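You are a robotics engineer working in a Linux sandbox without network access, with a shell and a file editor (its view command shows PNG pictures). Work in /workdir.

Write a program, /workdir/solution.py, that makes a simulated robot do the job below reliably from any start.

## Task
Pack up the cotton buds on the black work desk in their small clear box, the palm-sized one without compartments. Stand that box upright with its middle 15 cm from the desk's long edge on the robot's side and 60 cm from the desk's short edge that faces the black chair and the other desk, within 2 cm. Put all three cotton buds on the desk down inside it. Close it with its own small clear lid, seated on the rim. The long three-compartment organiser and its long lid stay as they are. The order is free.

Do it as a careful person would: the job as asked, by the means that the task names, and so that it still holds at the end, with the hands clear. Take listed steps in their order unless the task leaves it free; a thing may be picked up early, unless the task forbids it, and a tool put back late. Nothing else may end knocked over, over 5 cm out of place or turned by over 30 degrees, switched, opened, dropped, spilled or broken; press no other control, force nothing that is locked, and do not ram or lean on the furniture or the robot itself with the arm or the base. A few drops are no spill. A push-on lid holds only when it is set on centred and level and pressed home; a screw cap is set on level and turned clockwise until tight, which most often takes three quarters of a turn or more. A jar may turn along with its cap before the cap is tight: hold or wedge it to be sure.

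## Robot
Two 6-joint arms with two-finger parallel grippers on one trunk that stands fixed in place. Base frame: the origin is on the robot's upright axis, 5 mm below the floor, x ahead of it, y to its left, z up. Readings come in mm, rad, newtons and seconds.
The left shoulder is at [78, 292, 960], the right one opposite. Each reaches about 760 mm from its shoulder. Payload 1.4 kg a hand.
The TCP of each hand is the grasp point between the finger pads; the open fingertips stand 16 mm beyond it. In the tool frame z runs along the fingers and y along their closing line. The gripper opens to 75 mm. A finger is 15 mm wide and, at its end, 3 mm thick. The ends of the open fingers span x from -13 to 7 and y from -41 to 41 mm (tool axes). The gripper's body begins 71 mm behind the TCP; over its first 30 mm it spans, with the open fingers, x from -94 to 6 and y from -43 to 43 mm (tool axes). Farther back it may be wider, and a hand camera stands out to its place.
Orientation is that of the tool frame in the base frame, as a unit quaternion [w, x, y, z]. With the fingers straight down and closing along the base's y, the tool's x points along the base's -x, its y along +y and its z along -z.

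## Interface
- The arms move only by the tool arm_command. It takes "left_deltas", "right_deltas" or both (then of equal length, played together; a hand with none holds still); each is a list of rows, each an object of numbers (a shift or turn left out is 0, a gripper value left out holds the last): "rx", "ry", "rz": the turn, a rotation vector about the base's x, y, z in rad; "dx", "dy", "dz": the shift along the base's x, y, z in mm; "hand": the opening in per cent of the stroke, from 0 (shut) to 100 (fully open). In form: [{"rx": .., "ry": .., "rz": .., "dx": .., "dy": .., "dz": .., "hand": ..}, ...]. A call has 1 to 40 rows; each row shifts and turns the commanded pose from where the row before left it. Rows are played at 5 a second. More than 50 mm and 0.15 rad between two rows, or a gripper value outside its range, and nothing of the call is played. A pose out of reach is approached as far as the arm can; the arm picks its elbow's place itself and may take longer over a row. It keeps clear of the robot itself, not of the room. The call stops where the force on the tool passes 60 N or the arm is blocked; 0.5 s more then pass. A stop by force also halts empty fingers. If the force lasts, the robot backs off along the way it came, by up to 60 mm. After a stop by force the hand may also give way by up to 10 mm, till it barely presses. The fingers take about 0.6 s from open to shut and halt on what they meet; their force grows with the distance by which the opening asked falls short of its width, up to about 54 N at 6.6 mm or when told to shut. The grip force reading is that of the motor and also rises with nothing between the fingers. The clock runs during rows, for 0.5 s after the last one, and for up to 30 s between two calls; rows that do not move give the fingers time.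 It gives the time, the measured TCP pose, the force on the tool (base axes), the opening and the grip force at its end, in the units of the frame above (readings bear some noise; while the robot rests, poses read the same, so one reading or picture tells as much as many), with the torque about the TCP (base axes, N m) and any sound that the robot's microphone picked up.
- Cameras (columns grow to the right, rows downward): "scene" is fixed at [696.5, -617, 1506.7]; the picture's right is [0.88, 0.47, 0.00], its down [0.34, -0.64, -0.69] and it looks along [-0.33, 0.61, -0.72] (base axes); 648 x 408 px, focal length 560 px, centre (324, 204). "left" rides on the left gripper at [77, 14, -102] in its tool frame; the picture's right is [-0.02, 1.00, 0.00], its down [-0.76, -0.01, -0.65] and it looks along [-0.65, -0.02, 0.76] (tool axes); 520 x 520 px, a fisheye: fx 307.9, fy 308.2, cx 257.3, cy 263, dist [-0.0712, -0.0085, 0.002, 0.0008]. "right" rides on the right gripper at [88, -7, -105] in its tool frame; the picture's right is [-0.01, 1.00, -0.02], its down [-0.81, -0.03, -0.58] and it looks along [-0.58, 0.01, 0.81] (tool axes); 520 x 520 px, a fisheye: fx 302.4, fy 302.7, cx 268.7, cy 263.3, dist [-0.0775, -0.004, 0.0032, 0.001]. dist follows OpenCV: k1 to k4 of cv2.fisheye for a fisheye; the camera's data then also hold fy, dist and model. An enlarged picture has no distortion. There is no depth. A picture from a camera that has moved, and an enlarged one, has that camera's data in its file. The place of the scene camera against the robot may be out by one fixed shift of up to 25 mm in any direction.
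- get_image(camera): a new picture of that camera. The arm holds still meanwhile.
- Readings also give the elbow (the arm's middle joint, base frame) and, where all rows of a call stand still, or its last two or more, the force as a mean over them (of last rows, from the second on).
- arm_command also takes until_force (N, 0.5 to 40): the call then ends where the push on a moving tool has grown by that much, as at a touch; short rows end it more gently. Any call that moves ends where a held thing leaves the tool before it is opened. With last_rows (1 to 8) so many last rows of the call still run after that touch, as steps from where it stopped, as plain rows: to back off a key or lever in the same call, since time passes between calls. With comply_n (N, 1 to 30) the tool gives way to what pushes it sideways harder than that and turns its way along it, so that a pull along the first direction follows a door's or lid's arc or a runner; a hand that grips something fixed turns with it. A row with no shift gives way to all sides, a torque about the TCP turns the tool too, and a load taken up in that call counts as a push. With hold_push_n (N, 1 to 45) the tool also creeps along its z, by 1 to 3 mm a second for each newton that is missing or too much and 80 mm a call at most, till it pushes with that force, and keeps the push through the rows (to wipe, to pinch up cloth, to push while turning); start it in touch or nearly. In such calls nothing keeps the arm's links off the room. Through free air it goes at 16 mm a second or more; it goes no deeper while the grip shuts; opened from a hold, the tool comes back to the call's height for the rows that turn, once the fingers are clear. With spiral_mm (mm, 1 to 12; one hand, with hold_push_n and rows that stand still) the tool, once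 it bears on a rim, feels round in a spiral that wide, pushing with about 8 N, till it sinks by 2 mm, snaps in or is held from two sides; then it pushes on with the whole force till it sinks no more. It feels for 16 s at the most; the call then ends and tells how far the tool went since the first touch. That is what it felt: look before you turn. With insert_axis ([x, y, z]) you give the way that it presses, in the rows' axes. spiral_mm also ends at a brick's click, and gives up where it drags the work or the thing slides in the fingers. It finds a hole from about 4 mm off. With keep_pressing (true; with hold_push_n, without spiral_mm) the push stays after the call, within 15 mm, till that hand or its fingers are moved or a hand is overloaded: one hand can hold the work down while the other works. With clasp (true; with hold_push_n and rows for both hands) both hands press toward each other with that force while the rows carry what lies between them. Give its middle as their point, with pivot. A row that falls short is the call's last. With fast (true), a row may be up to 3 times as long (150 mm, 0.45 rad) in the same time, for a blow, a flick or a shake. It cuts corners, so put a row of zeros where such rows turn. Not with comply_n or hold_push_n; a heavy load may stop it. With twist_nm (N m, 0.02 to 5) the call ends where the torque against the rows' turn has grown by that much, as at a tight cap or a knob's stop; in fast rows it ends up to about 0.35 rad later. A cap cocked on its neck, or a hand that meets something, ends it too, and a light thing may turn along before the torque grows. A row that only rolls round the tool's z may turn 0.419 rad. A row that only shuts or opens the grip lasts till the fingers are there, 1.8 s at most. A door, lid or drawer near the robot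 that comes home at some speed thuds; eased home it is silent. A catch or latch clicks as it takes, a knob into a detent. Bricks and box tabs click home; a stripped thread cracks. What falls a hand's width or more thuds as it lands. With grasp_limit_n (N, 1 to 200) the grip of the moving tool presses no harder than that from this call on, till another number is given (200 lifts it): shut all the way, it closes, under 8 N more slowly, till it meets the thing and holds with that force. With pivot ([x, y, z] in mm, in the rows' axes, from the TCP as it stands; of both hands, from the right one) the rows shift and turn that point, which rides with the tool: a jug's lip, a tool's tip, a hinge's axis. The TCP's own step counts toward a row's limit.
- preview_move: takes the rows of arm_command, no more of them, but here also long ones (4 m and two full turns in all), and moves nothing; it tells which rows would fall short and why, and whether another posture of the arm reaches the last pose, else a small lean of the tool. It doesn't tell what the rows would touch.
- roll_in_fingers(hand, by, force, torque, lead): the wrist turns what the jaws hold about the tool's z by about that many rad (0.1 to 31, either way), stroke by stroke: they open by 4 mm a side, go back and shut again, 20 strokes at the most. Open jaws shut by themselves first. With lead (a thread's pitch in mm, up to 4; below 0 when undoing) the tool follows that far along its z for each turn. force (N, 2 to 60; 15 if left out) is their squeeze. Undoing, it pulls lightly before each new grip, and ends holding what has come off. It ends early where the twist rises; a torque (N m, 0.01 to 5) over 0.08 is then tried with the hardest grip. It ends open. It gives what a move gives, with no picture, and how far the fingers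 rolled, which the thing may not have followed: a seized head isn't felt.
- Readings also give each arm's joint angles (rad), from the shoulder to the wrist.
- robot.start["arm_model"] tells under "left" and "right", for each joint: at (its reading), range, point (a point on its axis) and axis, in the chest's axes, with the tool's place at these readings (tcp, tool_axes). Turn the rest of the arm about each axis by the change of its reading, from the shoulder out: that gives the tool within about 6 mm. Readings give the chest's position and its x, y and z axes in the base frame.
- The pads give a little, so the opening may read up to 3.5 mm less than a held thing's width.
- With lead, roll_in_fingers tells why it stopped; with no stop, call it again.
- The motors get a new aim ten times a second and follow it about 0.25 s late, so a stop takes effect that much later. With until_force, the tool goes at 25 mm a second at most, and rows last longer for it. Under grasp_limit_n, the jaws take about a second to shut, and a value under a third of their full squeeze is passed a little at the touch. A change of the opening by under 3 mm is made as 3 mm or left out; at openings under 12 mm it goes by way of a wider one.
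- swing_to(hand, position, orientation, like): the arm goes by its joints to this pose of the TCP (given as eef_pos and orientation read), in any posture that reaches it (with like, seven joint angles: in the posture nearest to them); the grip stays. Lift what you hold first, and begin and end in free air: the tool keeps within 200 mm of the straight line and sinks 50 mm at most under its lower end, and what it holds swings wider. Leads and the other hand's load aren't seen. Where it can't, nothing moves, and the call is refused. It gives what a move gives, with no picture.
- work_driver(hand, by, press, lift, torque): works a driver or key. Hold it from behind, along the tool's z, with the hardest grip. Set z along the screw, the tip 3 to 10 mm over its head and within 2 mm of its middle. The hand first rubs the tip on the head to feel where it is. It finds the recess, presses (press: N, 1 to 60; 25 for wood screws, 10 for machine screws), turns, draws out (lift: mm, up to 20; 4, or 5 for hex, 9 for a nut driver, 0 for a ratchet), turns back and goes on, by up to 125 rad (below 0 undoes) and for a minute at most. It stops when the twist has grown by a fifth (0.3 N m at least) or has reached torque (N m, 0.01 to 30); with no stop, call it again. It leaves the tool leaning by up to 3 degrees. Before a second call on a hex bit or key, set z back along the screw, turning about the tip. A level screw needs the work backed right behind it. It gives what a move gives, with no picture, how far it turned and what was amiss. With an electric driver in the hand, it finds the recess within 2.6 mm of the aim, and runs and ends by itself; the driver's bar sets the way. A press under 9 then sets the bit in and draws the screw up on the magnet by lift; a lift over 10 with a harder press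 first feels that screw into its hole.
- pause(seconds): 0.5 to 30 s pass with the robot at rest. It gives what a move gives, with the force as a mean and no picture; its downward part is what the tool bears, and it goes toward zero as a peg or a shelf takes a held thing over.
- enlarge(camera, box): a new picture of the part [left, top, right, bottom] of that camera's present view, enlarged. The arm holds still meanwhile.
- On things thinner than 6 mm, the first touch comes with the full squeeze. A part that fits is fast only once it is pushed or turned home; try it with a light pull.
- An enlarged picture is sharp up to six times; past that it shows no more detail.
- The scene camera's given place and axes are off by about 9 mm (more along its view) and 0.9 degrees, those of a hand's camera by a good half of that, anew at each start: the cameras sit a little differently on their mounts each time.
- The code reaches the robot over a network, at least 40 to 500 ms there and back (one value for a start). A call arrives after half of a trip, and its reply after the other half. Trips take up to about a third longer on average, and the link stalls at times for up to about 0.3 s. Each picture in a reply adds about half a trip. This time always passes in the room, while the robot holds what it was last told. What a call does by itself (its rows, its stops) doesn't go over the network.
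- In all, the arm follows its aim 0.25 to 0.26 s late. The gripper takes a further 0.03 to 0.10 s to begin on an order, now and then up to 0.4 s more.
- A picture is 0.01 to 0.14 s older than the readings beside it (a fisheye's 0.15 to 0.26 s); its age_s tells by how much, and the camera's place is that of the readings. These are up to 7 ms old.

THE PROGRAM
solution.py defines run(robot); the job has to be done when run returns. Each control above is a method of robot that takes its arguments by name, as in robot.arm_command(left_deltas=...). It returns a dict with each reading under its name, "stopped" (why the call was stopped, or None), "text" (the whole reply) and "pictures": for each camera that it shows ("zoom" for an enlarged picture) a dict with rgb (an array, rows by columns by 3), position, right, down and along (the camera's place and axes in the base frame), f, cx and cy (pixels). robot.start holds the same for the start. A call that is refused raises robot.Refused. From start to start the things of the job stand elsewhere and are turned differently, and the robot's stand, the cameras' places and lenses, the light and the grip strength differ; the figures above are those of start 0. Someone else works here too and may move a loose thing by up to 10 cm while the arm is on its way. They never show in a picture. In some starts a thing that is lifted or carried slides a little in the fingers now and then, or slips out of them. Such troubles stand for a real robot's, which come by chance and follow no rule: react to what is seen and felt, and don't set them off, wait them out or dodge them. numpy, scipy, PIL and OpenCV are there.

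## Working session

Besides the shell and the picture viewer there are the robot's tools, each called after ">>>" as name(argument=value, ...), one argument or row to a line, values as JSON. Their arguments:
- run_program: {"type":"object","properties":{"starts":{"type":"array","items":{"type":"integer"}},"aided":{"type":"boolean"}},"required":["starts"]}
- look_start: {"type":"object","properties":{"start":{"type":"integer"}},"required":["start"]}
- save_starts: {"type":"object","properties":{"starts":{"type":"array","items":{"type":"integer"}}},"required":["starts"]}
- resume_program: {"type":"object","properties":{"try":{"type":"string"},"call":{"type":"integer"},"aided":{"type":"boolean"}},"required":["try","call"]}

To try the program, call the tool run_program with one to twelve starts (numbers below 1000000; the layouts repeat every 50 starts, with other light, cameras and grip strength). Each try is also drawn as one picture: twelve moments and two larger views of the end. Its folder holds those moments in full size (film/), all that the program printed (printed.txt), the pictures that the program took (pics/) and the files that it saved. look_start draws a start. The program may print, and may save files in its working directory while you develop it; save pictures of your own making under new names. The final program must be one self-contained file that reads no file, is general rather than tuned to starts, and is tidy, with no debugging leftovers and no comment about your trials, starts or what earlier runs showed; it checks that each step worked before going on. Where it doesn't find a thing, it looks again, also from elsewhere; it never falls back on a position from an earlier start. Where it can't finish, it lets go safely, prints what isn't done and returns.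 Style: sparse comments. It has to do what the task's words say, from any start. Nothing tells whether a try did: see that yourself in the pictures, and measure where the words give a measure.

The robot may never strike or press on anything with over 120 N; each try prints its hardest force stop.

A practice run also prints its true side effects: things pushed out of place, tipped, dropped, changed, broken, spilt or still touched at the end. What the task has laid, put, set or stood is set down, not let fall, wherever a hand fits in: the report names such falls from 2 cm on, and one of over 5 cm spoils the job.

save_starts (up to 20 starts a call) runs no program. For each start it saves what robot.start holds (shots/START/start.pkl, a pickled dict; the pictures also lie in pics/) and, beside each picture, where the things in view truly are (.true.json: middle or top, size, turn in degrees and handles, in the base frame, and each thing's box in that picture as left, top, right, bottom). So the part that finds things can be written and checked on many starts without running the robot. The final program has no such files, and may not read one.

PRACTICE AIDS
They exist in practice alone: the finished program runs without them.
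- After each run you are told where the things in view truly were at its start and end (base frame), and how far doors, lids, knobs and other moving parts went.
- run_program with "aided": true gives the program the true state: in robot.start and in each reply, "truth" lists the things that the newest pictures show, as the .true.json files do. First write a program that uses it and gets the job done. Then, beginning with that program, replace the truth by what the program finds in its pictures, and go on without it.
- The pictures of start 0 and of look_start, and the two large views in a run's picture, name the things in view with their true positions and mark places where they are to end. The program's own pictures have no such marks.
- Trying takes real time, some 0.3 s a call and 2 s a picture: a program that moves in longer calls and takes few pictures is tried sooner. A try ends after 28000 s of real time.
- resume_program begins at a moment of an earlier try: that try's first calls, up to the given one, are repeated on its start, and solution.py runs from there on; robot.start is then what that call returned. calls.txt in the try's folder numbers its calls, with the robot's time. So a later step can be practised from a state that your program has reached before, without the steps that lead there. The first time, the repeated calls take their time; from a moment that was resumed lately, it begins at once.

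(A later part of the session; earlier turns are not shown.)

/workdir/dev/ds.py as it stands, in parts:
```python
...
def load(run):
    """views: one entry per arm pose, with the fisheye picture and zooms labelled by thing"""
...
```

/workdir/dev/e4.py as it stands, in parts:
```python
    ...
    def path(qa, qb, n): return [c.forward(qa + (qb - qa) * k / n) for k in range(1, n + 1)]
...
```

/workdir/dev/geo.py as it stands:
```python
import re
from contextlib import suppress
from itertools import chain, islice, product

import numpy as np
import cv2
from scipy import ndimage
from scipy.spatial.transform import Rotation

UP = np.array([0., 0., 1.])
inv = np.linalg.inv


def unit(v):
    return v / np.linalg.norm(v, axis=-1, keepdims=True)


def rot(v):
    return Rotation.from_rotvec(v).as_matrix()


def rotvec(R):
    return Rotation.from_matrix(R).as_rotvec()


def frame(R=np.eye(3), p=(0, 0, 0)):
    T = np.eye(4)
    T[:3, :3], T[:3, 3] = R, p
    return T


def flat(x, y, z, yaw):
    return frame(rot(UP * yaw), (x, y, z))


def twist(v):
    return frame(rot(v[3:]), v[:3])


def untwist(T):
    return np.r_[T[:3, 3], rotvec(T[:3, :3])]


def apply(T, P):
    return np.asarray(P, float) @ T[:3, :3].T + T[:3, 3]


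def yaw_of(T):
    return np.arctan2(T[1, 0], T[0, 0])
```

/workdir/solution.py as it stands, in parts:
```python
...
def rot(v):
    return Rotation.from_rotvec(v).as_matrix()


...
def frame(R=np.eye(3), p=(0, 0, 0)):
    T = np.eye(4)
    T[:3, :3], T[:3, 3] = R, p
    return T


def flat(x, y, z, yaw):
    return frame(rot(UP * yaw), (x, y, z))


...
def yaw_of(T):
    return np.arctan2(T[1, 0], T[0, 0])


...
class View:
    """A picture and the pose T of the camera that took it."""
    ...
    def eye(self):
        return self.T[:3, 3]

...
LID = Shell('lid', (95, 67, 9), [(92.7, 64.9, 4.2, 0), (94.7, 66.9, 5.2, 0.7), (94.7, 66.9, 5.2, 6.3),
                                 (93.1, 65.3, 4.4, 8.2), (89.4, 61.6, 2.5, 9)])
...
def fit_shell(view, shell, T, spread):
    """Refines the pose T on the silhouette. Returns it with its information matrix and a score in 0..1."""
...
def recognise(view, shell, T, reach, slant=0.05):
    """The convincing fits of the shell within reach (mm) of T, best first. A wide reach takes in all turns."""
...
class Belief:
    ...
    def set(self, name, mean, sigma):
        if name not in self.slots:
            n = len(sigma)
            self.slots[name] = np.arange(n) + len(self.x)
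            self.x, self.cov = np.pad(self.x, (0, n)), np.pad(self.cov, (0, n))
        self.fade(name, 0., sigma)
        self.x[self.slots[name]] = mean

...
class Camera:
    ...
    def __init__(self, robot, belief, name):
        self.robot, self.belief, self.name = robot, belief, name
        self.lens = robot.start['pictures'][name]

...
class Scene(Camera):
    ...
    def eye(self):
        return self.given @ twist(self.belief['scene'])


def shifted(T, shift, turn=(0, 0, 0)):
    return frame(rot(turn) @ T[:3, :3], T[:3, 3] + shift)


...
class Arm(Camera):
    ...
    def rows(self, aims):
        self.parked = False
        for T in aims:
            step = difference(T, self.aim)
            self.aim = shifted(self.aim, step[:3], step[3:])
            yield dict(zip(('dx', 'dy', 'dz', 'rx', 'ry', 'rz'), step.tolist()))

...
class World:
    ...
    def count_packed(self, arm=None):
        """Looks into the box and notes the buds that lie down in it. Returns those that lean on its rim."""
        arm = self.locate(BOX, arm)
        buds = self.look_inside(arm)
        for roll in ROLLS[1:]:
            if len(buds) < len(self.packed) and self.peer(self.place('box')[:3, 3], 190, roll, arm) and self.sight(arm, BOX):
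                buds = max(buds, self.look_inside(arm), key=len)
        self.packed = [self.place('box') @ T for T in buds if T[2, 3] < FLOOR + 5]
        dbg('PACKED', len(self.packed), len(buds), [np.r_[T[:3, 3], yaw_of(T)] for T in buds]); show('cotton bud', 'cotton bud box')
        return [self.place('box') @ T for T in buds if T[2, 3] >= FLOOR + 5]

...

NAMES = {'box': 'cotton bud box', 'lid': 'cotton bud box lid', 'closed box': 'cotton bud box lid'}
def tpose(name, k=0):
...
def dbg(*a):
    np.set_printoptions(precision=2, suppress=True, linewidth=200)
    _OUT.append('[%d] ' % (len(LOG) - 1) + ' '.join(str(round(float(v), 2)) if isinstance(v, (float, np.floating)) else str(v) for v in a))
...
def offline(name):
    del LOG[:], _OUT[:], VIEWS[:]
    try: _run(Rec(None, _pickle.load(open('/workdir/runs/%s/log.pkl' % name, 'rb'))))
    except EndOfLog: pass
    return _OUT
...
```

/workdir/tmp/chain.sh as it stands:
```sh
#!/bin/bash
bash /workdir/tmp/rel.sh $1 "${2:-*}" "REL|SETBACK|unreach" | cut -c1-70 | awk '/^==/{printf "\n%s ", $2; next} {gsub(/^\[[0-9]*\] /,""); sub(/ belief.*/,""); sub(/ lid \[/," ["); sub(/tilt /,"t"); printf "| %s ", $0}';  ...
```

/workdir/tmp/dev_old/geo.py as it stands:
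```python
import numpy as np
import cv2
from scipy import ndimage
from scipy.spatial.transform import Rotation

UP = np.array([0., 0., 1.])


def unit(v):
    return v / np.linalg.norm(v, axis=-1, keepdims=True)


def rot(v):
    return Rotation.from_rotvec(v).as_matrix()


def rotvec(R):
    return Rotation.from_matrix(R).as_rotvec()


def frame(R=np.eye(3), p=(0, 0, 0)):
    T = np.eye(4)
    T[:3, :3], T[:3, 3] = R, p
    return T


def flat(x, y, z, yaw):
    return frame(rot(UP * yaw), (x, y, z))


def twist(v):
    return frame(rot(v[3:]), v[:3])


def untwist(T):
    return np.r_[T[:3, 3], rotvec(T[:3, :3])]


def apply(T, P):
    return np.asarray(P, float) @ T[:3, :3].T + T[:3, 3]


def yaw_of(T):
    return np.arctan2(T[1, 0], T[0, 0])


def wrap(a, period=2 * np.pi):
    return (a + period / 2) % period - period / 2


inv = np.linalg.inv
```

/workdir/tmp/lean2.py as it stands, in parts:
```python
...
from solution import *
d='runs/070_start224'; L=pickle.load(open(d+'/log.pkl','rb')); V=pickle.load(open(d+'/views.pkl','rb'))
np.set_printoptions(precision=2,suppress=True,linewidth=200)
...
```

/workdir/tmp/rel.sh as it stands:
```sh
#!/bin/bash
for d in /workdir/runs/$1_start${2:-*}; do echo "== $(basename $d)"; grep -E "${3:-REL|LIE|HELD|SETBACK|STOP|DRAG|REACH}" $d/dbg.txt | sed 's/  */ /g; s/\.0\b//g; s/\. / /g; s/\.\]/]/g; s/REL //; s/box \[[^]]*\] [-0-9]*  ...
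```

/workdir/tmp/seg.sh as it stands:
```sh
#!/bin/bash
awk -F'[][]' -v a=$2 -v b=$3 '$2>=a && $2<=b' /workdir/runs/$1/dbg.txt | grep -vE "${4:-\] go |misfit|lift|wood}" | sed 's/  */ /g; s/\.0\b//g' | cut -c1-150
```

```bash
cd /workdir && cat runs/071_start255/printed.txt | head -3; N=$(grep "INJECT lid" runs/071_start255/dbg.txt | tail -1 | sed 's/\].*//; s/\[//'); bash tmp/seg.sh 071_start255 $N 300 '\] go |lift|misfit|wood|TRUE bud \[' | tail -75; bash tmp/chain.sh 071 | cut -c1-900 | grep -E "261|255"
```

```text
VERDICT goal [ -2. -42.] buds 0 lid [ 0.  3. 12.] 5 setbacks 5 sets 0 presses 1
[233] fit 0.91 0.46
[233] fit 0.26 0.31
[233] fit 0 0.27
[233] fit 0.98 0.73
[233] fit 0.29 0.28
[233] fit 0 0.39
[233] see left lid 0.73 [ -2.12 -16.5 ] [19.03 -6.5 -3.84]
[233] moved 1.56
[235] fit 0.93 0.47
[235] fit 0 0.46
[235] fit 0.97 0.69
[235] fit 0 0.69
[235] see left lid 0.69 [-0.02 -0.1 ] [24.59 3.84 -3.94]
[235] moved 1.56
[237] fit 0.68 0.43
[237] fit 0 0.45
[237] fit 0.95 0.67
[237] fit 0 0.67
[237] see left lid 0.67 [ 0.1 -0.09] [23.85 2.29 -4.21]
[237] moved 1.56
[239] fit 0.81 0.62
[239] fit 0 0.56
[239] fit 0.98 0.62
[239] fit 0 0.62
[239] see left lid 0.62 [16.93 1.01] [-2.83 -1. -3.71]
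[239] fit 0.79 0.5
[239] fit 0 0.5
[239] rival 0.5
[239] rim 0.08
[241] fit 0.76 0.48
[241] fit 0.71 0.41
[241] fit 0 0.41
[241] fit 0.95 0.75
[241] fit 0 0.75
[241] see left lid 0.75 [-1.43 -1.03] [19.55 -4.53 -3.87]
[241] moved 1.56
[241] LIE 10.73 21.7 [-4.07 0.92 56.74]
[244] pushed right 0.1 14.9
[247] REL NUDGE box [453, 5] 1 lid [ 1. 3. 12.] 0 tilt 5 [15. 29.] belief [-2. 4.]
[250] fit 0.88 0.44
[250] fit 0.26 0.19
[250] fit 0 0.39
[250] fit 0.98 0.81
[250] fit 0 0.81
[250] see left lid 0.81 [ 5.23 -0.79] [17.8 -4.58 0.14]
[250] moved 1.56
[253] PRESS [ 0.49 -1.19 44.23] [-2. 1.9 5. ]
[255] REL PRESSED box [454, 5] 1 lid [ 0. 3. 12.] 0 tilt 5 [15. 29.] belief [3. 4.]
[258] fit 0.77 0.45
[258] fit 0.41 0.32
[258] fit 0 0.51
[258] fit 0.97 0.63
[258] fit 0.28 0.23
[258] fit 0 0.63
[258] see right lid 0.63 [-1.38 -1.82] [19.26 -0.46 -0.04]
[258] moved 1.56
[260] fit 0.86 0.48
[260] fit 0 0.52
[260] fit 0.98 0.63
[260] fit 0 0.63
[260] see right lid 0.63 [ 0.11 -0.31] [19.76 -0.08 0.3 ]
[260] moved 1.56
[262] fit 0.96 0.49
[262] fit 0 0.49
[262] fit 0.97 0.65
[262] fit 0 0.65
[262] see right lid 0.65 [0.18 0.88] [18.13 -1.18 0.13]
[262] moved 1.56
[264] fit 0.9 0.62
[264] fit 0 0.49
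[264] fit 0.99 0.78
[264] fit 0 0.78
[264] see right lid 0.78 [0.62 1.22] [17.04 -4.62 -0.28]
[264] moved 1.56
[264] LIE 1.61 18.13 [ 0.1 1.18 56.99]
071_start255 | SETBACK injected slip | SETBACK injected slip | SETBACK the fingers missed the lid | SETBACK the lid lay too near the box | SETBACK injected slip | NUDGE [ 1 3 12] 0 t5 [15 29] | PRESSED [ 0 3 12] 0 t5 [15 29] 
071_start261 | SETBACK injected slip | NUDGE [-19 -11 13] -2 t7 [12 34] | NUDGE [-20 2 11] 0 t4 [13 29] | PRESSED [-20 2 11] 0 t4 [13 29] | SETBACK the box was moved | SETBACK injected slip | NUDGE [-1 -2 12] 1 t3 [14 29] | PRESSED [-1 -2 12] 1 t3 [14 29] | SETBACK injected slip | TIPPED [-1 -2 12] 1 t3 [14 29] | PUSHED [-1 -2 12] 1 t3 [14 29] | PUSHED [-1 -2 12] 1 t3 [14 29] | PUSHED [-1 -2 12] 1 t3 [14 29] | PUSHED [-1 -2 12] 1 t3 [14 29] | PUSHED [-1 -2 12] 1 t3 [14 29] | PUSHED [-1 -2 12] 1 t3 [14 29] | FREED [-1 -2 12] 1 t3 [14 29] | PRESSED [-1 -2 12] 1 t3 [14 29] 
```

```bash
cd /workdir && cat > tmp/mklie.py <<'E'
import sys,pickle,re,glob,os; sys.path.insert(0,'/workdir')
from solution import *
os.makedirs('tmp/lies',exist_ok=True)
for d in sorted(glob.glob('runs/0[4-9]*')):
    out_name='tmp/lies/'+os.path.basename(d)+'.pkl'
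    if not os.path.exists(d+'/views.pkl') or os.path.exists(out_name): continue
    txt=open(d+'/dbg.txt').read()
    idx=[int(i) for i in re.findall(r'\[(\d+)\] LIE',txt)]
    if not idx: continue
    L=pickle.load(open(d+'/log.pkl','rb')); V=pickle.load(open(d+'/views.pkl','rb')); out=[]; last=None
    for i in idx:
        ks=[i-4,i-2,i]
        if not all(k in V for k in ks): continue
        tr={t['name']:t for t in L[i][2].get('truth',[])}
        if 'cotton bud box' not in tr or 'cotton bud box lid' not in tr: continue
        B,Ld=tr['cotton bud box'],tr['cotton bud box lid']
        rel_=np.subtract(Ld['centre'],B['centre'])
        if len(out)>5 and last==tuple(rel_): continue
        last=tuple(rel_); views=[]
        for k in ks:
            pic=dict(L[k][2]['pictures']['zoom']); pic['rgb']=cv2.imencode('.png',np.asarray(pic['rgb'],np.uint8))[1]; views.append((pic,V[k]))
        out.append((i,B,Ld,views))
    pickle.dump(out,open(out_name,'wb')); del L
E
OMP_NUM_THREADS=1 python3 tmp/mklie.py; cat > tmp/lie5.py <<'E'
import sys,pickle,glob,os; sys.path.insert(0,'/workdir')
from solution import *
cv2.setNumThreads(1)
part=int(sys.argv[1]); rows=[]; seen=set()
for n,f in enumerate(sorted(glob.glob('tmp/lies/*.pkl'))):
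    for i,B,Ld,views in pickle.load(open(f,'rb')):
        key=(f[13:],i,tuple(Ld['centre']))
        if key in seen: continue
        seen.add(key)
        if len(seen)%2!=part: continue
        desk=B['foot_top_z'][0]; res=[]
        for pic,VT in views:
            pic['rgb']=cv2.imdecode(pic['rgb'],1); view=View(pic,VT)
            T=flat(*Ld['centre'][:2],desk+16,np.radians(Ld['yaw']))
            f0=recognise(view,LID,T,12,.2)
            if not f0: res.append(None); continue
            S=f0[0][0]; G=flat(*S[:3,3],yaw_of(S)); G=shifted(G,(view.eye-S[:3,3])*(desk+17-S[2,3])/(view.eye[2]-S[2,3])); fits=[f0[0]]
            for a,b in product((0,-.08,.08),(0,-.055,.055)):
                fits.append(fit_shell(view,LID,G@frame(rot((a,b,0))),(8,8,2,.02,.02,.1)))
            res.append([(F[0],F[2]) for F in fits])
        rows.append((f[9:-4],i,B,Ld,res))
pickle.dump(rows,open('tmp/lie5_%d.pkl'%part,'wb')); print(len(rows))
E
time (OMP_NUM_THREADS=1 OPENBLAS_NUM_THREADS=1 timeout 500 python3 tmp/lie5.py 0 & OMP_NUM_THREADS=1 OPENBLAS_NUM_THREADS=1 timeout 500 python3 tmp/lie5.py 1; wait)
```

```text
real	8m20.014s
user	16m26.775s
sys	0m0.424s
```

```bash
cd /workdir && ls dev tmp | head -150 && wc -l dev/*.py | tail -50 && cat build.sh && cat tmp/lie5.py
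```

```text
dev:
arm.py
base.py
ds.py
e10.py
e11.py
e12.py
e13.py
e14.py
e15.py
e16.py
e17.py
e18.py
e19.py
e2.py
e20.py
e21.py
e22.py
e23.py
e24.py
e25.py
e26.py
e27.py
e28.py
e29.py
e3.py
e30.py
e31.py
e4.py
e5.py
e6.py
e7.py
e8.py
e9.py
final.py
geo.py
job.py
job38.py
job47.py
job53.py
job55.py
job58.py
job65.py
job67.py
old.py
rec.py
stop.py
tidy61.py
vis.py
vis67.py
world.py
world67.py
x.py

tmp:
__pycache__
a.png
b.png
b1.py
ba.py
body.pkl
body.py
c1.txt
c2.txt
chain.sh
cmp.py
dev_old
dr.py
ed.py
f1.py
f2.py
f3.py
feas.py
feat.py
feat0.pkl
feat1.pkl
feat2.py
final_try.py
fine.py
fits.pkl
h1.txt
hb
hb.pkl
hb1.py
hb2.py
held.pkl
held.py
held2.py
held_a.pkl
idR.npy
idf.py
idf0.pkl
idf1.pkl
idg.py
idh.py
idset.pkl
idset.py
idv.py
idv2.py
idv3.py
in1.py
in2.py
in3.py
in4.py
ins
job_020.py
job_027.py
job_035.py
job_036.py
kin0.py
last.sh
lay.py
lean.py
lean1.py
lean2.py
lidviews.pkl
lie.py
lie0.pkl
lie1.pkl
lie2.py
lie5.py
lies
lm.py
lm2.py
mkheld.py
mkheld2.py
mkin.py
mklie.py
mkp.py
mont.py
ov.py
ov0.png
ov12.png
ov18.png
ov24.png
ov6.png
proj0.py
pz.py
refit.py
rel.sh
rough.py
rows.pkl
rp.py
s2.py
s3.py
s4.py
s5.py
s6.py
s7.py
seg.sh
    44 dev/e10.py
    64 dev/e11.py
    14 dev/e12.py
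    10 dev/e13.py
    54 dev/e14.py
    13 dev/e15.py
    20 dev/e16.py
    30 dev/e17.py
    28 dev/e18.py
    29 dev/e19.py
    29 dev/e2.py
    17 dev/e20.py
    26 dev/e21.py
    48 dev/e22.py
    28 dev/e23.py
     5 dev/e24.py
    16 dev/e25.py
    25 dev/e26.py
    22 dev/e27.py
     5 dev/e28.py
    30 dev/e29.py
    32 dev/e3.py
    15 dev/e30.py
    31 dev/e31.py
    30 dev/e4.py
    57 dev/e5.py
    44 dev/e6.py
    17 dev/e7.py
    47 dev/e8.py
    31 dev/e9.py
    18 dev/final.py
    49 dev/geo.py
   502 dev/job.py
   418 dev/job38.py
   429 dev/job47.py
   476 dev/job53.py
   451 dev/job55.py
   466 dev/job58.py
   477 dev/job65.py
   485 dev/job67.py
     1 dev/old.py
    44 dev/rec.py
    13 dev/stop.py
  1489 dev/tidy61.py
   424 dev/vis.py
   406 dev/vis67.py
   279 dev/world.py
   260 dev/world67.py
    41 dev/x.py
  8050 total
#!/bin/bash
# usage: build.sh part... ; development build with the call recorder
cd /workdir/dev; cat geo.py vis.py arm.py world.py "$@" | grep -v '#dev$' | sed 's/^def run(robot)/def _run(robot)/' > ../solution.py; cat rec.py >> ../solution.py; python3 -m py_compile ../solution.py
import sys,pickle,glob,os; sys.path.insert(0,'/workdir')
from solution import *
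cv2.setNumThreads(1)
part=int(sys.argv[1]); rows=[]; seen=set()
for n,f in enumerate(sorted(glob.glob('tmp/lies/*.pkl'))):
    for i,B,Ld,views in pickle.load(open(f,'rb')):
        key=(f[13:],i,tuple(Ld['centre']))
        if key in seen: continue
        seen.add(key)
        if len(seen)%2!=part: continue
        desk=B['foot_top_z'][0]; res=[]
        for pic,VT in views:
            pic['rgb']=cv2.imdecode(pic['rgb'],1); view=View(pic,VT)
            T=flat(*Ld['centre'][:2],desk+16,np.radians(Ld['yaw']))
            f0=recognise(view,LID,T,12,.2)
            if not f0: res.append(None); continue
            S=f0[0][0]; G=flat(*S[:3,3],yaw_of(S)); G=shifted(G,(view.eye-S[:3,3])*(desk+17-S[2,3])/(view.eye[2]-S[2,3])); fits=[f0[0]]
            for a,b in product((0,-.08,.08),(0,-.055,.055)):
                fits.append(fit_shell(view,LID,G@frame(rot((a,b,0))),(8,8,2,.02,.02,.1)))
            res.append([(F[0],F[2]) for F in fits])
        rows.append((f[9:-4],i,B,Ld,res))
pickle.dump(rows,open('tmp/lie5_%d.pkl'%part,'wb')); print(len(rows))
```

```bash
cd /workdir && cat dev/job.py
```

```text
from world import *  #dev


SLOTS = (10., -10., 0.)
PRESS = 45.
CLEAR_OF_BODY = 395.
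FINGER_ROOM = list(product((-8, 8, 24), (-48, -38, 38, 48), [0]))
FAR_EDGE, TIPPED = np.array([43., 0., -19.]), 1.02


def over(T, height, pitch):
    """Tool pose with the fingertips that high over the thing at T, closing across it, leaning toward its x."""
    R = T[:3, :3] @ rot((0, -pitch, 0)) @ DOWN
    return frame(R, apply(T, (-4, 0, height)) - R @ TIP)


def best_place(places, cost):
    place = min(places, key=cost, default=None)
    if place is None:
        raise GiveUp('there is no free place within reach')
    return place


class Job(World):
    def __init__(self, robot):
        super().__init__(robot)
        self.held = self.lost_at = self.worker = self.brought_to = None
        self.blind_spots, self.pressed, self.remedies = [], False, 0

    def persist(self, step, tries):
        """Repeats the step till it reports its aim as reached."""
        trouble = 'it took too many tries'
        for _ in range(tries):
            try:
                self.put_back()
                if step():
                    return
            except Setback as setback:
                trouble = setback
                dbg('SETBACK', setback)
        raise GiveUp(trouble)

    def survey(self):
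        for arm in self.arms:
            for turn in (0, 0.3, -0.3):
                arm.go(frame(rot(UP * turn) @ rot((0, -1.1, 0)) @ DOWN, (480, arm.side * 330, 1100)), 950)
                if arm.calibrate():
                    break
            arm.park()
        self.find(BOX)
        self.acquaint(self.nearest(self.place('box')[:3, 3]))
        self.measure_desk()
        self.find(LID)
        return True

    def acquaint(self, arm):
        if arm not in self.studied:
            if not self.study(arm, BOX):
                self.find(BOX)
                raise Setback('the box was moved')
            self.studied.append(arm)

    def spots(self):
        corner = self.place('corner')
        grid = [corner @ flat(x, y, 0, 0) for x in range(70, 215, 20) for y in range(200, 900, 20)]
        return [T for T in grid if T[0, 3] > CLEAR_OF_BODY + 20]

    def is_cramped(self, T):
        """Whether a box at T is too near the robot's body or the desk's edge for its lid to be nudged."""
        return T[0, 3] < CLEAR_OF_BODY or (inv(self.place('corner')) @ T)[0, 3] < 45

    def pitch_for(self, arm, *places, pitches=(0.1, 0.2, 0.3)):
        """The least lean with which the arm can hold a box or lid at all the places, or None."""
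        return next((p for p in pitches if all(arm.reaches(over(arm.facing(T), 30, p)) for T in places)), None)

    def crowding(self, shell, start, end):
        """Cost of the other things' nearness to the shell's straight way and to its end."""
        other = mate(shell)
        points = np.vstack([apply(self.place(other.name), other.footprint)]
                           + [apply(T, np.linspace(*BUD_ENDS, 5)) for T in self.buds])
        gaps = np.array([shell.gap(T, points) for T in straight(start, end, 15)])
        return 15 * max(0, 45 - gaps[-1]) + 8 * np.maximum(0, 12 - gaps).sum()

    def drag(self, P, to):
        """Slides the thing whose top is at P till that point is over to, pressing with the shut fingertips."""
        to = np.r_[to[:2], P[2]]
        for tilt, roll, arm in product(np.arange(0.1, 0.75, 0.1), ROLLS, self.arms):
            R = arm.leaning(P, tilt, roll)
            start, end = (frame(R, Q - R @ TIP) for Q in (P, to))
            if arm.reaches(start) and arm.reaches(end):
                break
        else:
            raise GiveUp('a thing lies out of reach')
        dbg('DRAG', arm.name, tilt, roll, P[:2], to[:2])
        self.move(arm, shifted(start, 10 * UP), 0, within=2)
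        arm.shift(-24 * UP, 3)
        end = arm.as_read(end)
        arm.play(straight(arm.aim, shifted(end, -14 * UP), 8))
        for _ in range(8):
            miss = (end - arm.reading)[:3, 3] * (1, 1, 0)
            dbg('   miss', miss, arm.force)
            if np.linalg.norm(miss) < 3:
                break
            arm.shift(miss, 4)
        arm.shift((arm.reading - arm.aim)[:3, 3] * (1, 1, 0), 6)
        arm.lift(25)
        show()

    def fetch(self, shell, arm):
        """Drags the shell toward a free place where the arm can grasp it."""
        T = self.place(shell.name)
        ends = [flat(*S[:3, 3], yaw_of(T)) for S in self.spots() if 330 < arm.distance(S[:3, 3]) < 480]
        end = best_place(ends, lambda S: np.linalg.norm(S - T) + self.crowding(shell, T, S))
        P, way = T[:3, 3] + FLOOR * UP, (end - T)[:3, 3]
        if shell is LID:
            # The fingertips creep over the lid as they pull it, and would flip it at its edge.
            behind = np.clip(660 - arm.distance(P), -14, 14)
            way *= min(1, 2.6 * (24 + behind) / np.linalg.norm(way))
            P = T[:3, 3] + LID.size[2] * UP - behind * unit(way)
        self.drag(P, P + way)
        self.assume(shell, shifted(T, 0.9 * way))

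    def close_on(self, arm, width, force):
        """Shuts the fingers on a thing that wide; where they drag on the desk, the hand eases off."""
        self.held = arm, arm.pose, min(arm.width, STROKE)
        for _ in range(3):
            with suppress(Setback):
                arm.grip(0, force)
            if arm.width < width + 2:
                break
            dbg('EASE', arm.width)
            arm.shift(5 * UP)

    def let_go(self, arm, opening):
        arm.grip(opening)
        self.held = None
        arm.lift(35)

    def put_back(self):
        """Sets what a hand may still hold down where it was taken up."""
        if self.held:
            arm, origin, opening = self.held
            arm.lift(max(0, origin[2, 3] + 32 - arm.pose[2, 3]))
            arm.go(shifted(origin, 6 * UP), origin[2, 3] + 40)
            arm.shift(-6 * UP, 2)
            self.let_go(arm, opening)

    def confirm(self, arm, shell):
        """Takes a last look from close by. Where that failed before though the shell was there, it needn't succeed."""
        P = self.place(shell.name)[:3, 3]
        if not self.sight(arm, shell) and all(np.linalg.norm(P - Q) > 8 for Q in self.blind_spots):
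            self.blind_spots.append(P)
            raise Setback(f'the {shell.name} was moved')

    def take(self, shell, arm, pitch):
        """Grasps the shell across its width and returns its pose in the tool's frame."""
        on_box = shell is LID and self.lid_raised
        self.move(arm, over(arm.facing(self.place(shell.name)), 45, pitch), STROKE)
        if not on_box:
            self.confirm(arm, shell)
        T, other = arm.facing(self.place(shell.name)), mate(shell)
        if not on_box and other.gap(self.place(other.name), apply(T, FINGER_ROOM)) < 2:
            self.fetch(LID, self.locate(LID))
            raise Setback('the lid lay too near the box')
        arm.go(over(T, shell.size[2] + 6, pitch), within=1.2)
        arm.shift(-(shell.size[2] + (6 if on_box else 8)) * UP, 2)
        if (left := apply(inv(T) @ arm.pose, TIP)[2]) > 4 and arm.force[2] < 7:
            dbg('   lower', left)
            arm.shift(-min(left, 9) * UP, 2)
        self.close_on(arm, shell.size[1], 12)
        dbg('TAKE', shell.name, arm.name, pitch, arm.width, untwist(inv(T) @ arm.pose)[:3], arm.force)
        if abs(arm.width - shell.size[1] + 1) > 3:
            self.let_go(arm, STROKE)
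            raise Setback(f'the fingers missed the {shell.name}')
        return inv(arm.pose) @ T

    def bring_box(self, *users):
        """Carries the box to a free place that is handy for these arms, and within the first one's reach."""
        def cost(start, end):
            stretch = max(380, *(user.distance(end[:3, 3]) for user in users))
            return stretch + 0.3 * np.linalg.norm(end[:3, 3] - self.goal) + self.crowding(BOX, start, end)
        self.locate(BOX)
        T = self.place('box')
        arm = users[0] if self.pitch_for(users[0], T) else self.nearest(T[:3, 3])
        if not self.pitch_for(arm, T):
            self.fetch(BOX, arm)
        else:
            self.acquaint(arm)
            spots = sorted((S for S in self.spots() if np.linalg.norm(S - T) > 15), key=lambda S: cost(S, S))
            spots = islice((S for S in spots if self.pitch_for(arm, T, S) and self.pitch_for(users[0], S)), 25)
            end = best_place(spots, lambda S: cost(T, S))
            dbg('BRING', arm.name, users[0].name, T[:2, 3], end[:2, 3])
            grasp = self.take(BOX, arm, self.pitch_for(arm, T, end))
            tool = shifted(arm.facing(end), 6 * UP) @ inv(grasp)
            try:
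                arm.lift(12)
                arm.go(tool, step=20)
                arm.shift(-14 * UP, 2)
            finally:
                self.assume(BOX, arm.pose @ grasp)
            self.let_go(arm, STROKE)
        show()
        self.locate(BOX)

    def bud_grasp(self, arm, bud):
        """The bud's pose as the fingers will take it and their pitch, as upright as the reach allows, or None."""
        options = product(np.arange(0.15, 0.6, 0.1), (0, .15, -.15, .3, -.3), (0, .2, -.2), (0, np.pi))
        for pitch, side, slack, end in sorted(options, key=lambda o: o[0] + 2 * abs(o[1]) + 2 * abs(o[2])):
            T = arm.facing(bud) @ flat(0, 0, 0, end + slack) @ frame(rot((side, 0, 0)))
            if arm.reaches(over(T, 15, pitch)) and arm.reaches(over(arm.facing(self.place('box')), 30, pitch)):
                return T, pitch
        return None

    def pick_bud(self, arm, bud):
        """Grasps and lifts the bud; returns its pose in the tool's frame."""
        bud = self.inspect_bud(arm, bud)
        plan = self.bud_grasp(arm, bud)
        if plan is None or self.misses and arm.distance(bud[:3, 3]) > 560:
            P, inward = bud[:3, 3] - 2 * UP, arm.near_side(bud) * bud[:3, 1]
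            self.misses = 0
            self.drag(P - 14 * inward, P + 60 * inward)
            raise Setback('a bud lay out of reach')
        T, pitch = plan
        depth = 12 + 12 * pitch + 20 * abs(T[2, 1]) + 3 * (self.misses % 3)
        self.misses += 1
        opening = 13 if BOX.gap(self.place('box'), [bud[:3, 3]]) < 22 else 22
        dbg('PICK', arm.name, pitch, np.degrees(untwist(inv(arm.facing(bud)) @ T)[3:]))
        self.move(arm, shifted(over(T, -2, pitch), 35 * UP), opening)
        seen = self.sight_bud(arm, bud, 20)
        if seen is not None:
            if abs(seen[:2, 0] @ bud[:2, 0]) < 0.99:
                raise Setback('a bud was moved')
            T = frame(T[:3, :3], seen[:3, 3])
        self.move(arm, shifted(over(T, -2, pitch), 8 * UP), within=1.5)
        arm.shift(-depth * UP, 2)
        dbg('   down', untwist(inv(over(T, -2, pitch)) @ arm.pose)[:3], arm.force)
        self.close_on(arm, 4, 16)
        arm.lift(22)
        dbg('   width', arm.width); show('cotton bud')
        return self.centre_bud(arm, inv(over(np.eye(4), -2, pitch)))

    def pick_leaning(self, arm, bud):
        """Like pick_bud, for a bud that leans on the rim: it is grasped where the fingers clear the walls."""
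        box, bud = self.place('box'), arm.facing(bud)
        stick = apply(inv(box) @ bud, np.outer((0, 5, -5, 10, -10, 15, -15), (1, 0, 0)))
        room = np.array([27, 16 + self.misses % 4, 99])
        clear = np.clip(stick, -room, room)
        P = clear[np.argmin(np.linalg.norm(clear - stick, axis=1))]
        T = flat(*apply(box, P), yaw_of(bud))
        self.misses += 1
        self.move(arm, over(T, 34 - P[2], 0.3), 13, within=1.5)
        arm.shift((P[2] - 38) * UP, 3)
        dbg('TUCK', P, apply(inv(box) @ arm.pose, TIP), arm.force)
        if apply(inv(T) @ arm.pose, TIP)[2] > 1:
            arm.lift(25)
            raise Setback('a bud leans on the rim, too near a wall')
        self.close_on(arm, 4, 16)
        grasp = inv(arm.pose) @ bud
        grasp[1, 3] = 0
        arm.lift(25)
        dbg('   tucked', arm.width, untwist(grasp))
        return self.centre_bud(arm, grasp)

    def centre_bud(self, arm, grasp):
        """Corrects the grasp by where the held bud's near end is seen."""
        T = arm.pose @ grasp
        offset = bud_offset(arm.look(apply(T, [(-50, 0, 0), (-10, 0, 0)]), 10), T)
        dbg('   end', offset)
        if offset is None or offset < -4 and arm.width < 0.3:
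            raise Setback('the bud is not in the fingers')
        return grasp @ flat(offset, 0, 0, 0)

    def approach_box(self, arm, grasp, ahead, aside, height):
        """Brings the held thing beside the box and returns the box's pose as seen from there."""
        box = arm.facing(self.place('box'))
        arm.go(box @ flat(ahead, aside * arm.near_side(box), height, 0) @ inv(grasp))
        self.confirm(arm, BOX)
        return arm.facing(self.place('box'))

    def lay_bud(self, arm, grasp, ahead):
        taken = apply(inv(arm.facing(self.place('box'))), np.reshape([T[:3, 3] for T in self.packed], (-1, 3)))[:, 1]
        slot = max(SLOTS, key=lambda y: abs(taken - y).min(initial=99))
        T = self.approach_box(arm, grasp, 0, 55, 22) @ flat(ahead, slot, 26, 0)
        grasp = self.centre_bud(arm, grasp)
        arm.go(T @ inv(grasp), arm.pose[2, 3] + 26, within=1.2)
        arm.shift(-24 * UP, 3)
        dbg('   in', untwist(inv(T) @ arm.pose @ grasp)[:3], arm.force)
        self.packed.append(T)
        self.let_go(arm, 13)

    def fill_box(self):
        """Puts one more bud in; true once all three are seen to lie in the box."""
        leaning = self.count_packed(self.worker)
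        if len(self.packed) == 3:
            return True
        if not leaning and len(self.buds) < 3 - len(self.packed):
            self.find_buds(3 - len(self.packed), self.lost_at)
        buds = leaning or self.buds
        if not buds:
            raise GiveUp('a bud was not found')
        box = self.place('box')
        pairs = [(arm, k) for k, bud in enumerate(buds) for arm in self.arms
                 if arm.distance(bud[:3, 3]) < 500 or arm is self.nearest(bud[:3, 3])]
        arm, k = min(pairs, key=lambda p: p[0].distance(buds[p[1]][:3, 3]) + 999 * (not self.pitch_for(p[0], box)))
        if not self.pitch_for(arm, box) or not leaning and BOX.gap(box, [buds[k][:3, 3]]) < 11:
            self.worker = None
            self.bring_box(arm, *self.arms)
            return False
        self.acquaint(arm)
        self.worker, self.lost_at = arm, buds[k][:3, 3]
        grasp = self.pick_leaning(arm, buds[k]) if leaning else self.pick_bud(arm, buds.pop(k))
        try:
            self.lay_bud(arm, grasp, 1 if leaning else -1.5)
        finally:
            self.lost_at = arm.pose[:3, 3]
        self.misses = 0
        return False

    def inspect_bud(self, arm, bud):
        for roll in ROLLS:
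            if self.peer(bud[:3, 3], 220, roll, arm) and (seen := self.sight_bud(arm, bud, 35)) is not None:
                return seen
        if (seen := self.sight_bud(self.overview(), bud, 35)) is None:
            raise Setback('a bud was moved')
        return seen

    def centre_lid(self, arm, grasp):
        """Corrects the grasp by how the lid is seen to sit between the fingers."""
        view, spread = arm.look(apply(grasp, LID.points), 12, arm.eye_mount), (6, 1, 5, .01, .06, .01)
        starts = [fit_shell(view, LID, grasp @ flat(x, 0, -2, 0), spread)[0] for x in (-7, 0, 7)]
        seen, _, score = max((fit_shell(view, LID, T, spread) for T in starts), key=lambda fit: fit[2])
        dbg('HELD', score, untwist(inv(grasp) @ seen) * (1, 1, 1, 57, 57, 57))
        if arm.width < LID.size[1] - 5:
            raise Setback('the lid is not in the fingers')
        return seen if score > 0.3 else grasp

    def lay_lid(self, arm):
        """Lays the lid on the rim, a little toward the arm, so that two sides of its skirt drop past the walls."""
        grasp = self.take(LID, arm, self.pitch_for(arm, self.place('lid'), self.place('box')) or 0.35)
        self.lid_lifted, self.worker = True, arm
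        arm.lift(max(12, self.desk + 26 - (arm.pose @ grasp)[2, 3]))
        box = self.approach_box(arm, grasp, 15, 84, 30)
        grasp = self.centre_lid(arm, grasp)
        arm.go(box @ flat(-3.5, 3.5 * arm.near_side(box), 24, 0) @ inv(grasp), arm.pose[2, 3] + 16, within=1.2)
        arm.shift(-5 * UP, 2)
        self.assume(LID, arm.pose @ grasp)
        dbg('ON', untwist(inv(box) @ arm.pose @ grasp) * (1, 1, 1, 57, 57, 57), arm.force)
        self.let_go(arm, STROKE)
        rel(self, 'FREE')
        self.remedies = 0
        self.nudge_lid(arm.near_side(box) * box[:3, 1])

    def nudge_lid(self, side):
        """Pushes the lid from that side till its skirt bears on the wall, which centres it.
        The push is brisk, so that the light box stays behind for that long."""
        lid = self.place('lid')
        P = np.r_[lid[:2, 3], self.desk + 11] + side * (LID.size[:2] @ abs(side @ lid[:3, :2]) / 2 + 70)
        self.pressed = False
        for arm, pitch in product(sorted(self.arms, key=lambda arm: arm is not self.worker), np.arange(0.1, 0.65, 0.1)):
            across = arm.facing(flat(*P, np.arctan2(side[0], -side[1])))
            R = rot(0.25 * np.cross(UP, side)) @ over(across, 0, pitch)[:3, :3]
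            start = frame(R, P - R @ TIP)
            if arm.reaches(start) and arm.reaches(shifted(start, -110 * side)):
                self.move(arm, start, 0, within=2.5)
                self.assume(LID, shifted(lid, -42 * side))
                self.assume(BOX, shifted(self.place('box'), -30 * side))
                arm.play([shifted(arm.aim, -way * side) for way in (55, 110, 110)], fast=True)
                dbg('   pushed', arm.name, pitch, apply(arm.pose, TIP)[2] - self.desk)
                arm.shift(22 * side + 8 * UP, 5)
                arm.shift(40 * UP)
                rel(self, 'NUDGE')
                return
        dbg('NUDGE unreachable')

    def free_lid(self, arm):
        """Frees a lid that is wedged toward the arm: tips the box by it onto its far edge and leans on it."""
        def tipped(T, angle):
            return T @ frame(rot((0, angle, 0)), FAR_EDGE) @ frame(p=-FAR_EDGE) @ inv(grasp)
        grasp = self.take(LID, arm, 0.7)
        arm.grip(0, 25)
        lid = arm.pose @ grasp
        ends = [shifted(frame(lid[:3, :3], S[:3, 3]), 20 * UP, turn * UP)
                for S in self.spots() for turn in np.arange(-1.2, 1.3, 0.4)]
        ends.sort(key=lambda T: np.linalg.norm(difference(T, lid) * (1, 1, 1, 0, 0, 70)))
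        end = next((T for T in ends if arm.reaches(tipped(T, 0)) and arm.reaches(tipped(T, TIPPED))), None)
        if end is not None:
            dbg('TIP', difference(end, lid))
            arm.play(straight(arm.aim, arm.as_read(end @ inv(grasp)), 8))
            self.assume(LID, arm.pose @ grasp)
            arm.aim = arm.reading
            way = [tipped(arm.aim @ grasp, angle) for angle in np.linspace(0, TIPPED, 18)]
            arm.play(way + way[-1:])
            state(self, 'TIPPED', arm)  #dbg
            start = arm.pose
            for _ in range(9):
                if (arm.pose - start)[:3, 3] @ end[:3, 0] < 7 and arm.force[2] < 35:
                    way += arm.strained(1.3 * end[:3, 0] - 5 * UP, 2)
                    arm.play(way[-2:] + way[-1:])
                    state(self, 'PUSHED', arm)  #dbg
            arm.play(way[::-1])
        self.let_go(arm, STROKE)
        rel(self, 'FREED')

    def press_lid(self, arm):
        lid = arm.facing(self.place('lid'))
        T = flat(*lid[:2, 3], self.desk, yaw_of(lid))
        self.move(arm, over(T, 38, self.pitch_for(arm, T) or 0.45), 30, within=2)
        arm.shift(-18 * UP, 4)
        way = [arm.aim] + arm.strained(-PRESS * UP)
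        self.pressed = True
        with suppress(Setback):
            arm.play(way + way[-1:] * 2 + way[::-1])
        dbg('PRESS', untwist(inv(T) @ arm.pose)[:3], arm.force)
        arm.lift(25)
        rel(self, 'PRESSED')

    def cover_box(self):
        """Takes the next step toward getting the lid off the desk and onto the box."""
        arm, self.worker = self.nearest(self.place('lid')[:3, 3]), None
        if self.lid_raised:
            self.fetch(LID, arm)
            return
        if not self.fill_box():
            return
        box = self.place('box')
        if not self.pitch_for(arm, box):
            self.bring_box(arm)
        elif self.is_cramped(box) or arm.distance(box[:3, 3]) > 440 and self.brought_to is not arm:
            self.bring_box(arm)
            self.brought_to = arm
        elif arm not in self.studied:
            self.acquaint(arm)
        elif not self.pitch_for(arm, self.place('lid'), box):
            self.fetch(LID, arm)
        else:
            self.lay_lid(arm)

    def close_box(self):
        """Takes the next step toward a closed box; true once the lid is pressed home and seen to be seated."""
        arm = self.locate(LID, self.worker if self.lid_lifted else None)
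        if self.lid_rest[2, 3] < SEATED - 3:
            self.cover_box()
            return False
        askew = self.lid_rest[2, 2] < 0.99
        if not askew:
            self.assume(BOX, self.place('lid'), 5)
        if not self.pitch_for(arm, self.place('box')):
            self.fetch(LID, arm)
            return False
        seated, low_ends, low_sides = self.lie_of_lid(arm)
        if seated and self.pressed:
            return True
        self.remedies += 1
        wedged = not low_sides and any(end @ arm.facing(self.place('lid'))[:3, 0] < 0 for end in low_ends)
        if not seated and self.is_cramped(shifted(self.place('box'), (20, 0, 0))):
            self.fetch(LID, arm)
        elif not seated and (askew or self.remedies % 3 == 0 or not low_ends + low_sides):
            self.lay_lid(arm)
        elif low_ends and low_sides:
            self.nudge_lid(*(low_sides if self.remedies % 3 == 1 else low_ends))
        else:
            if wedged and self.remedies > 3 and self.remedies % 3 == 1:
                self.free_lid(arm)
            elif not seated:
                self.nudge_lid(*low_ends, *low_sides)
            self.press_lid(self.locate(LID, arm))
        return False

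    def place_box(self):
        """Slides the closed box toward its goal; true once it is seen to stand there."""
        self.locate(LID)
        if self.lid_rest[2, 3] < SEATED - 3:
            self.persist(self.close_box, 24)
        P = self.place('lid')[:3, 3]
        dbg('GOAL', P - self.goal, err(self, None))
        if np.linalg.norm((P - self.goal)[:2]) < 6:
            return True
        self.drag(P + LID.size[2] * UP, self.goal)
        self.assume(LID, frame(self.place('lid')[:3, :3], self.goal))
        return False

    def retire(self):
        for step in (self.put_back, self.left.park, self.right.park):
            for _ in range(3):
                with suppress(Setback):
                    step()


def run(robot):
    job = Job(robot)
    steps = [(job.survey, 4, 'finding the box, its lid and its place'), (job.fill_box, 20, 'putting the buds in'),
             (job.close_box, 24, 'closing the box'), (job.place_box, 6, 'standing the box at its place')]
    try:
        while steps:
            job.persist(*steps[0][:2])
            steps.pop(0)
    except Exception as reason:
        import traceback; dbg(traceback.format_exc())  #dbg
        print(f'Stopped, as {reason}. Not done:', '; '.join(name for *_, name in steps))
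    finally:
        job.retire()
    verdict(job)  #dbg
```

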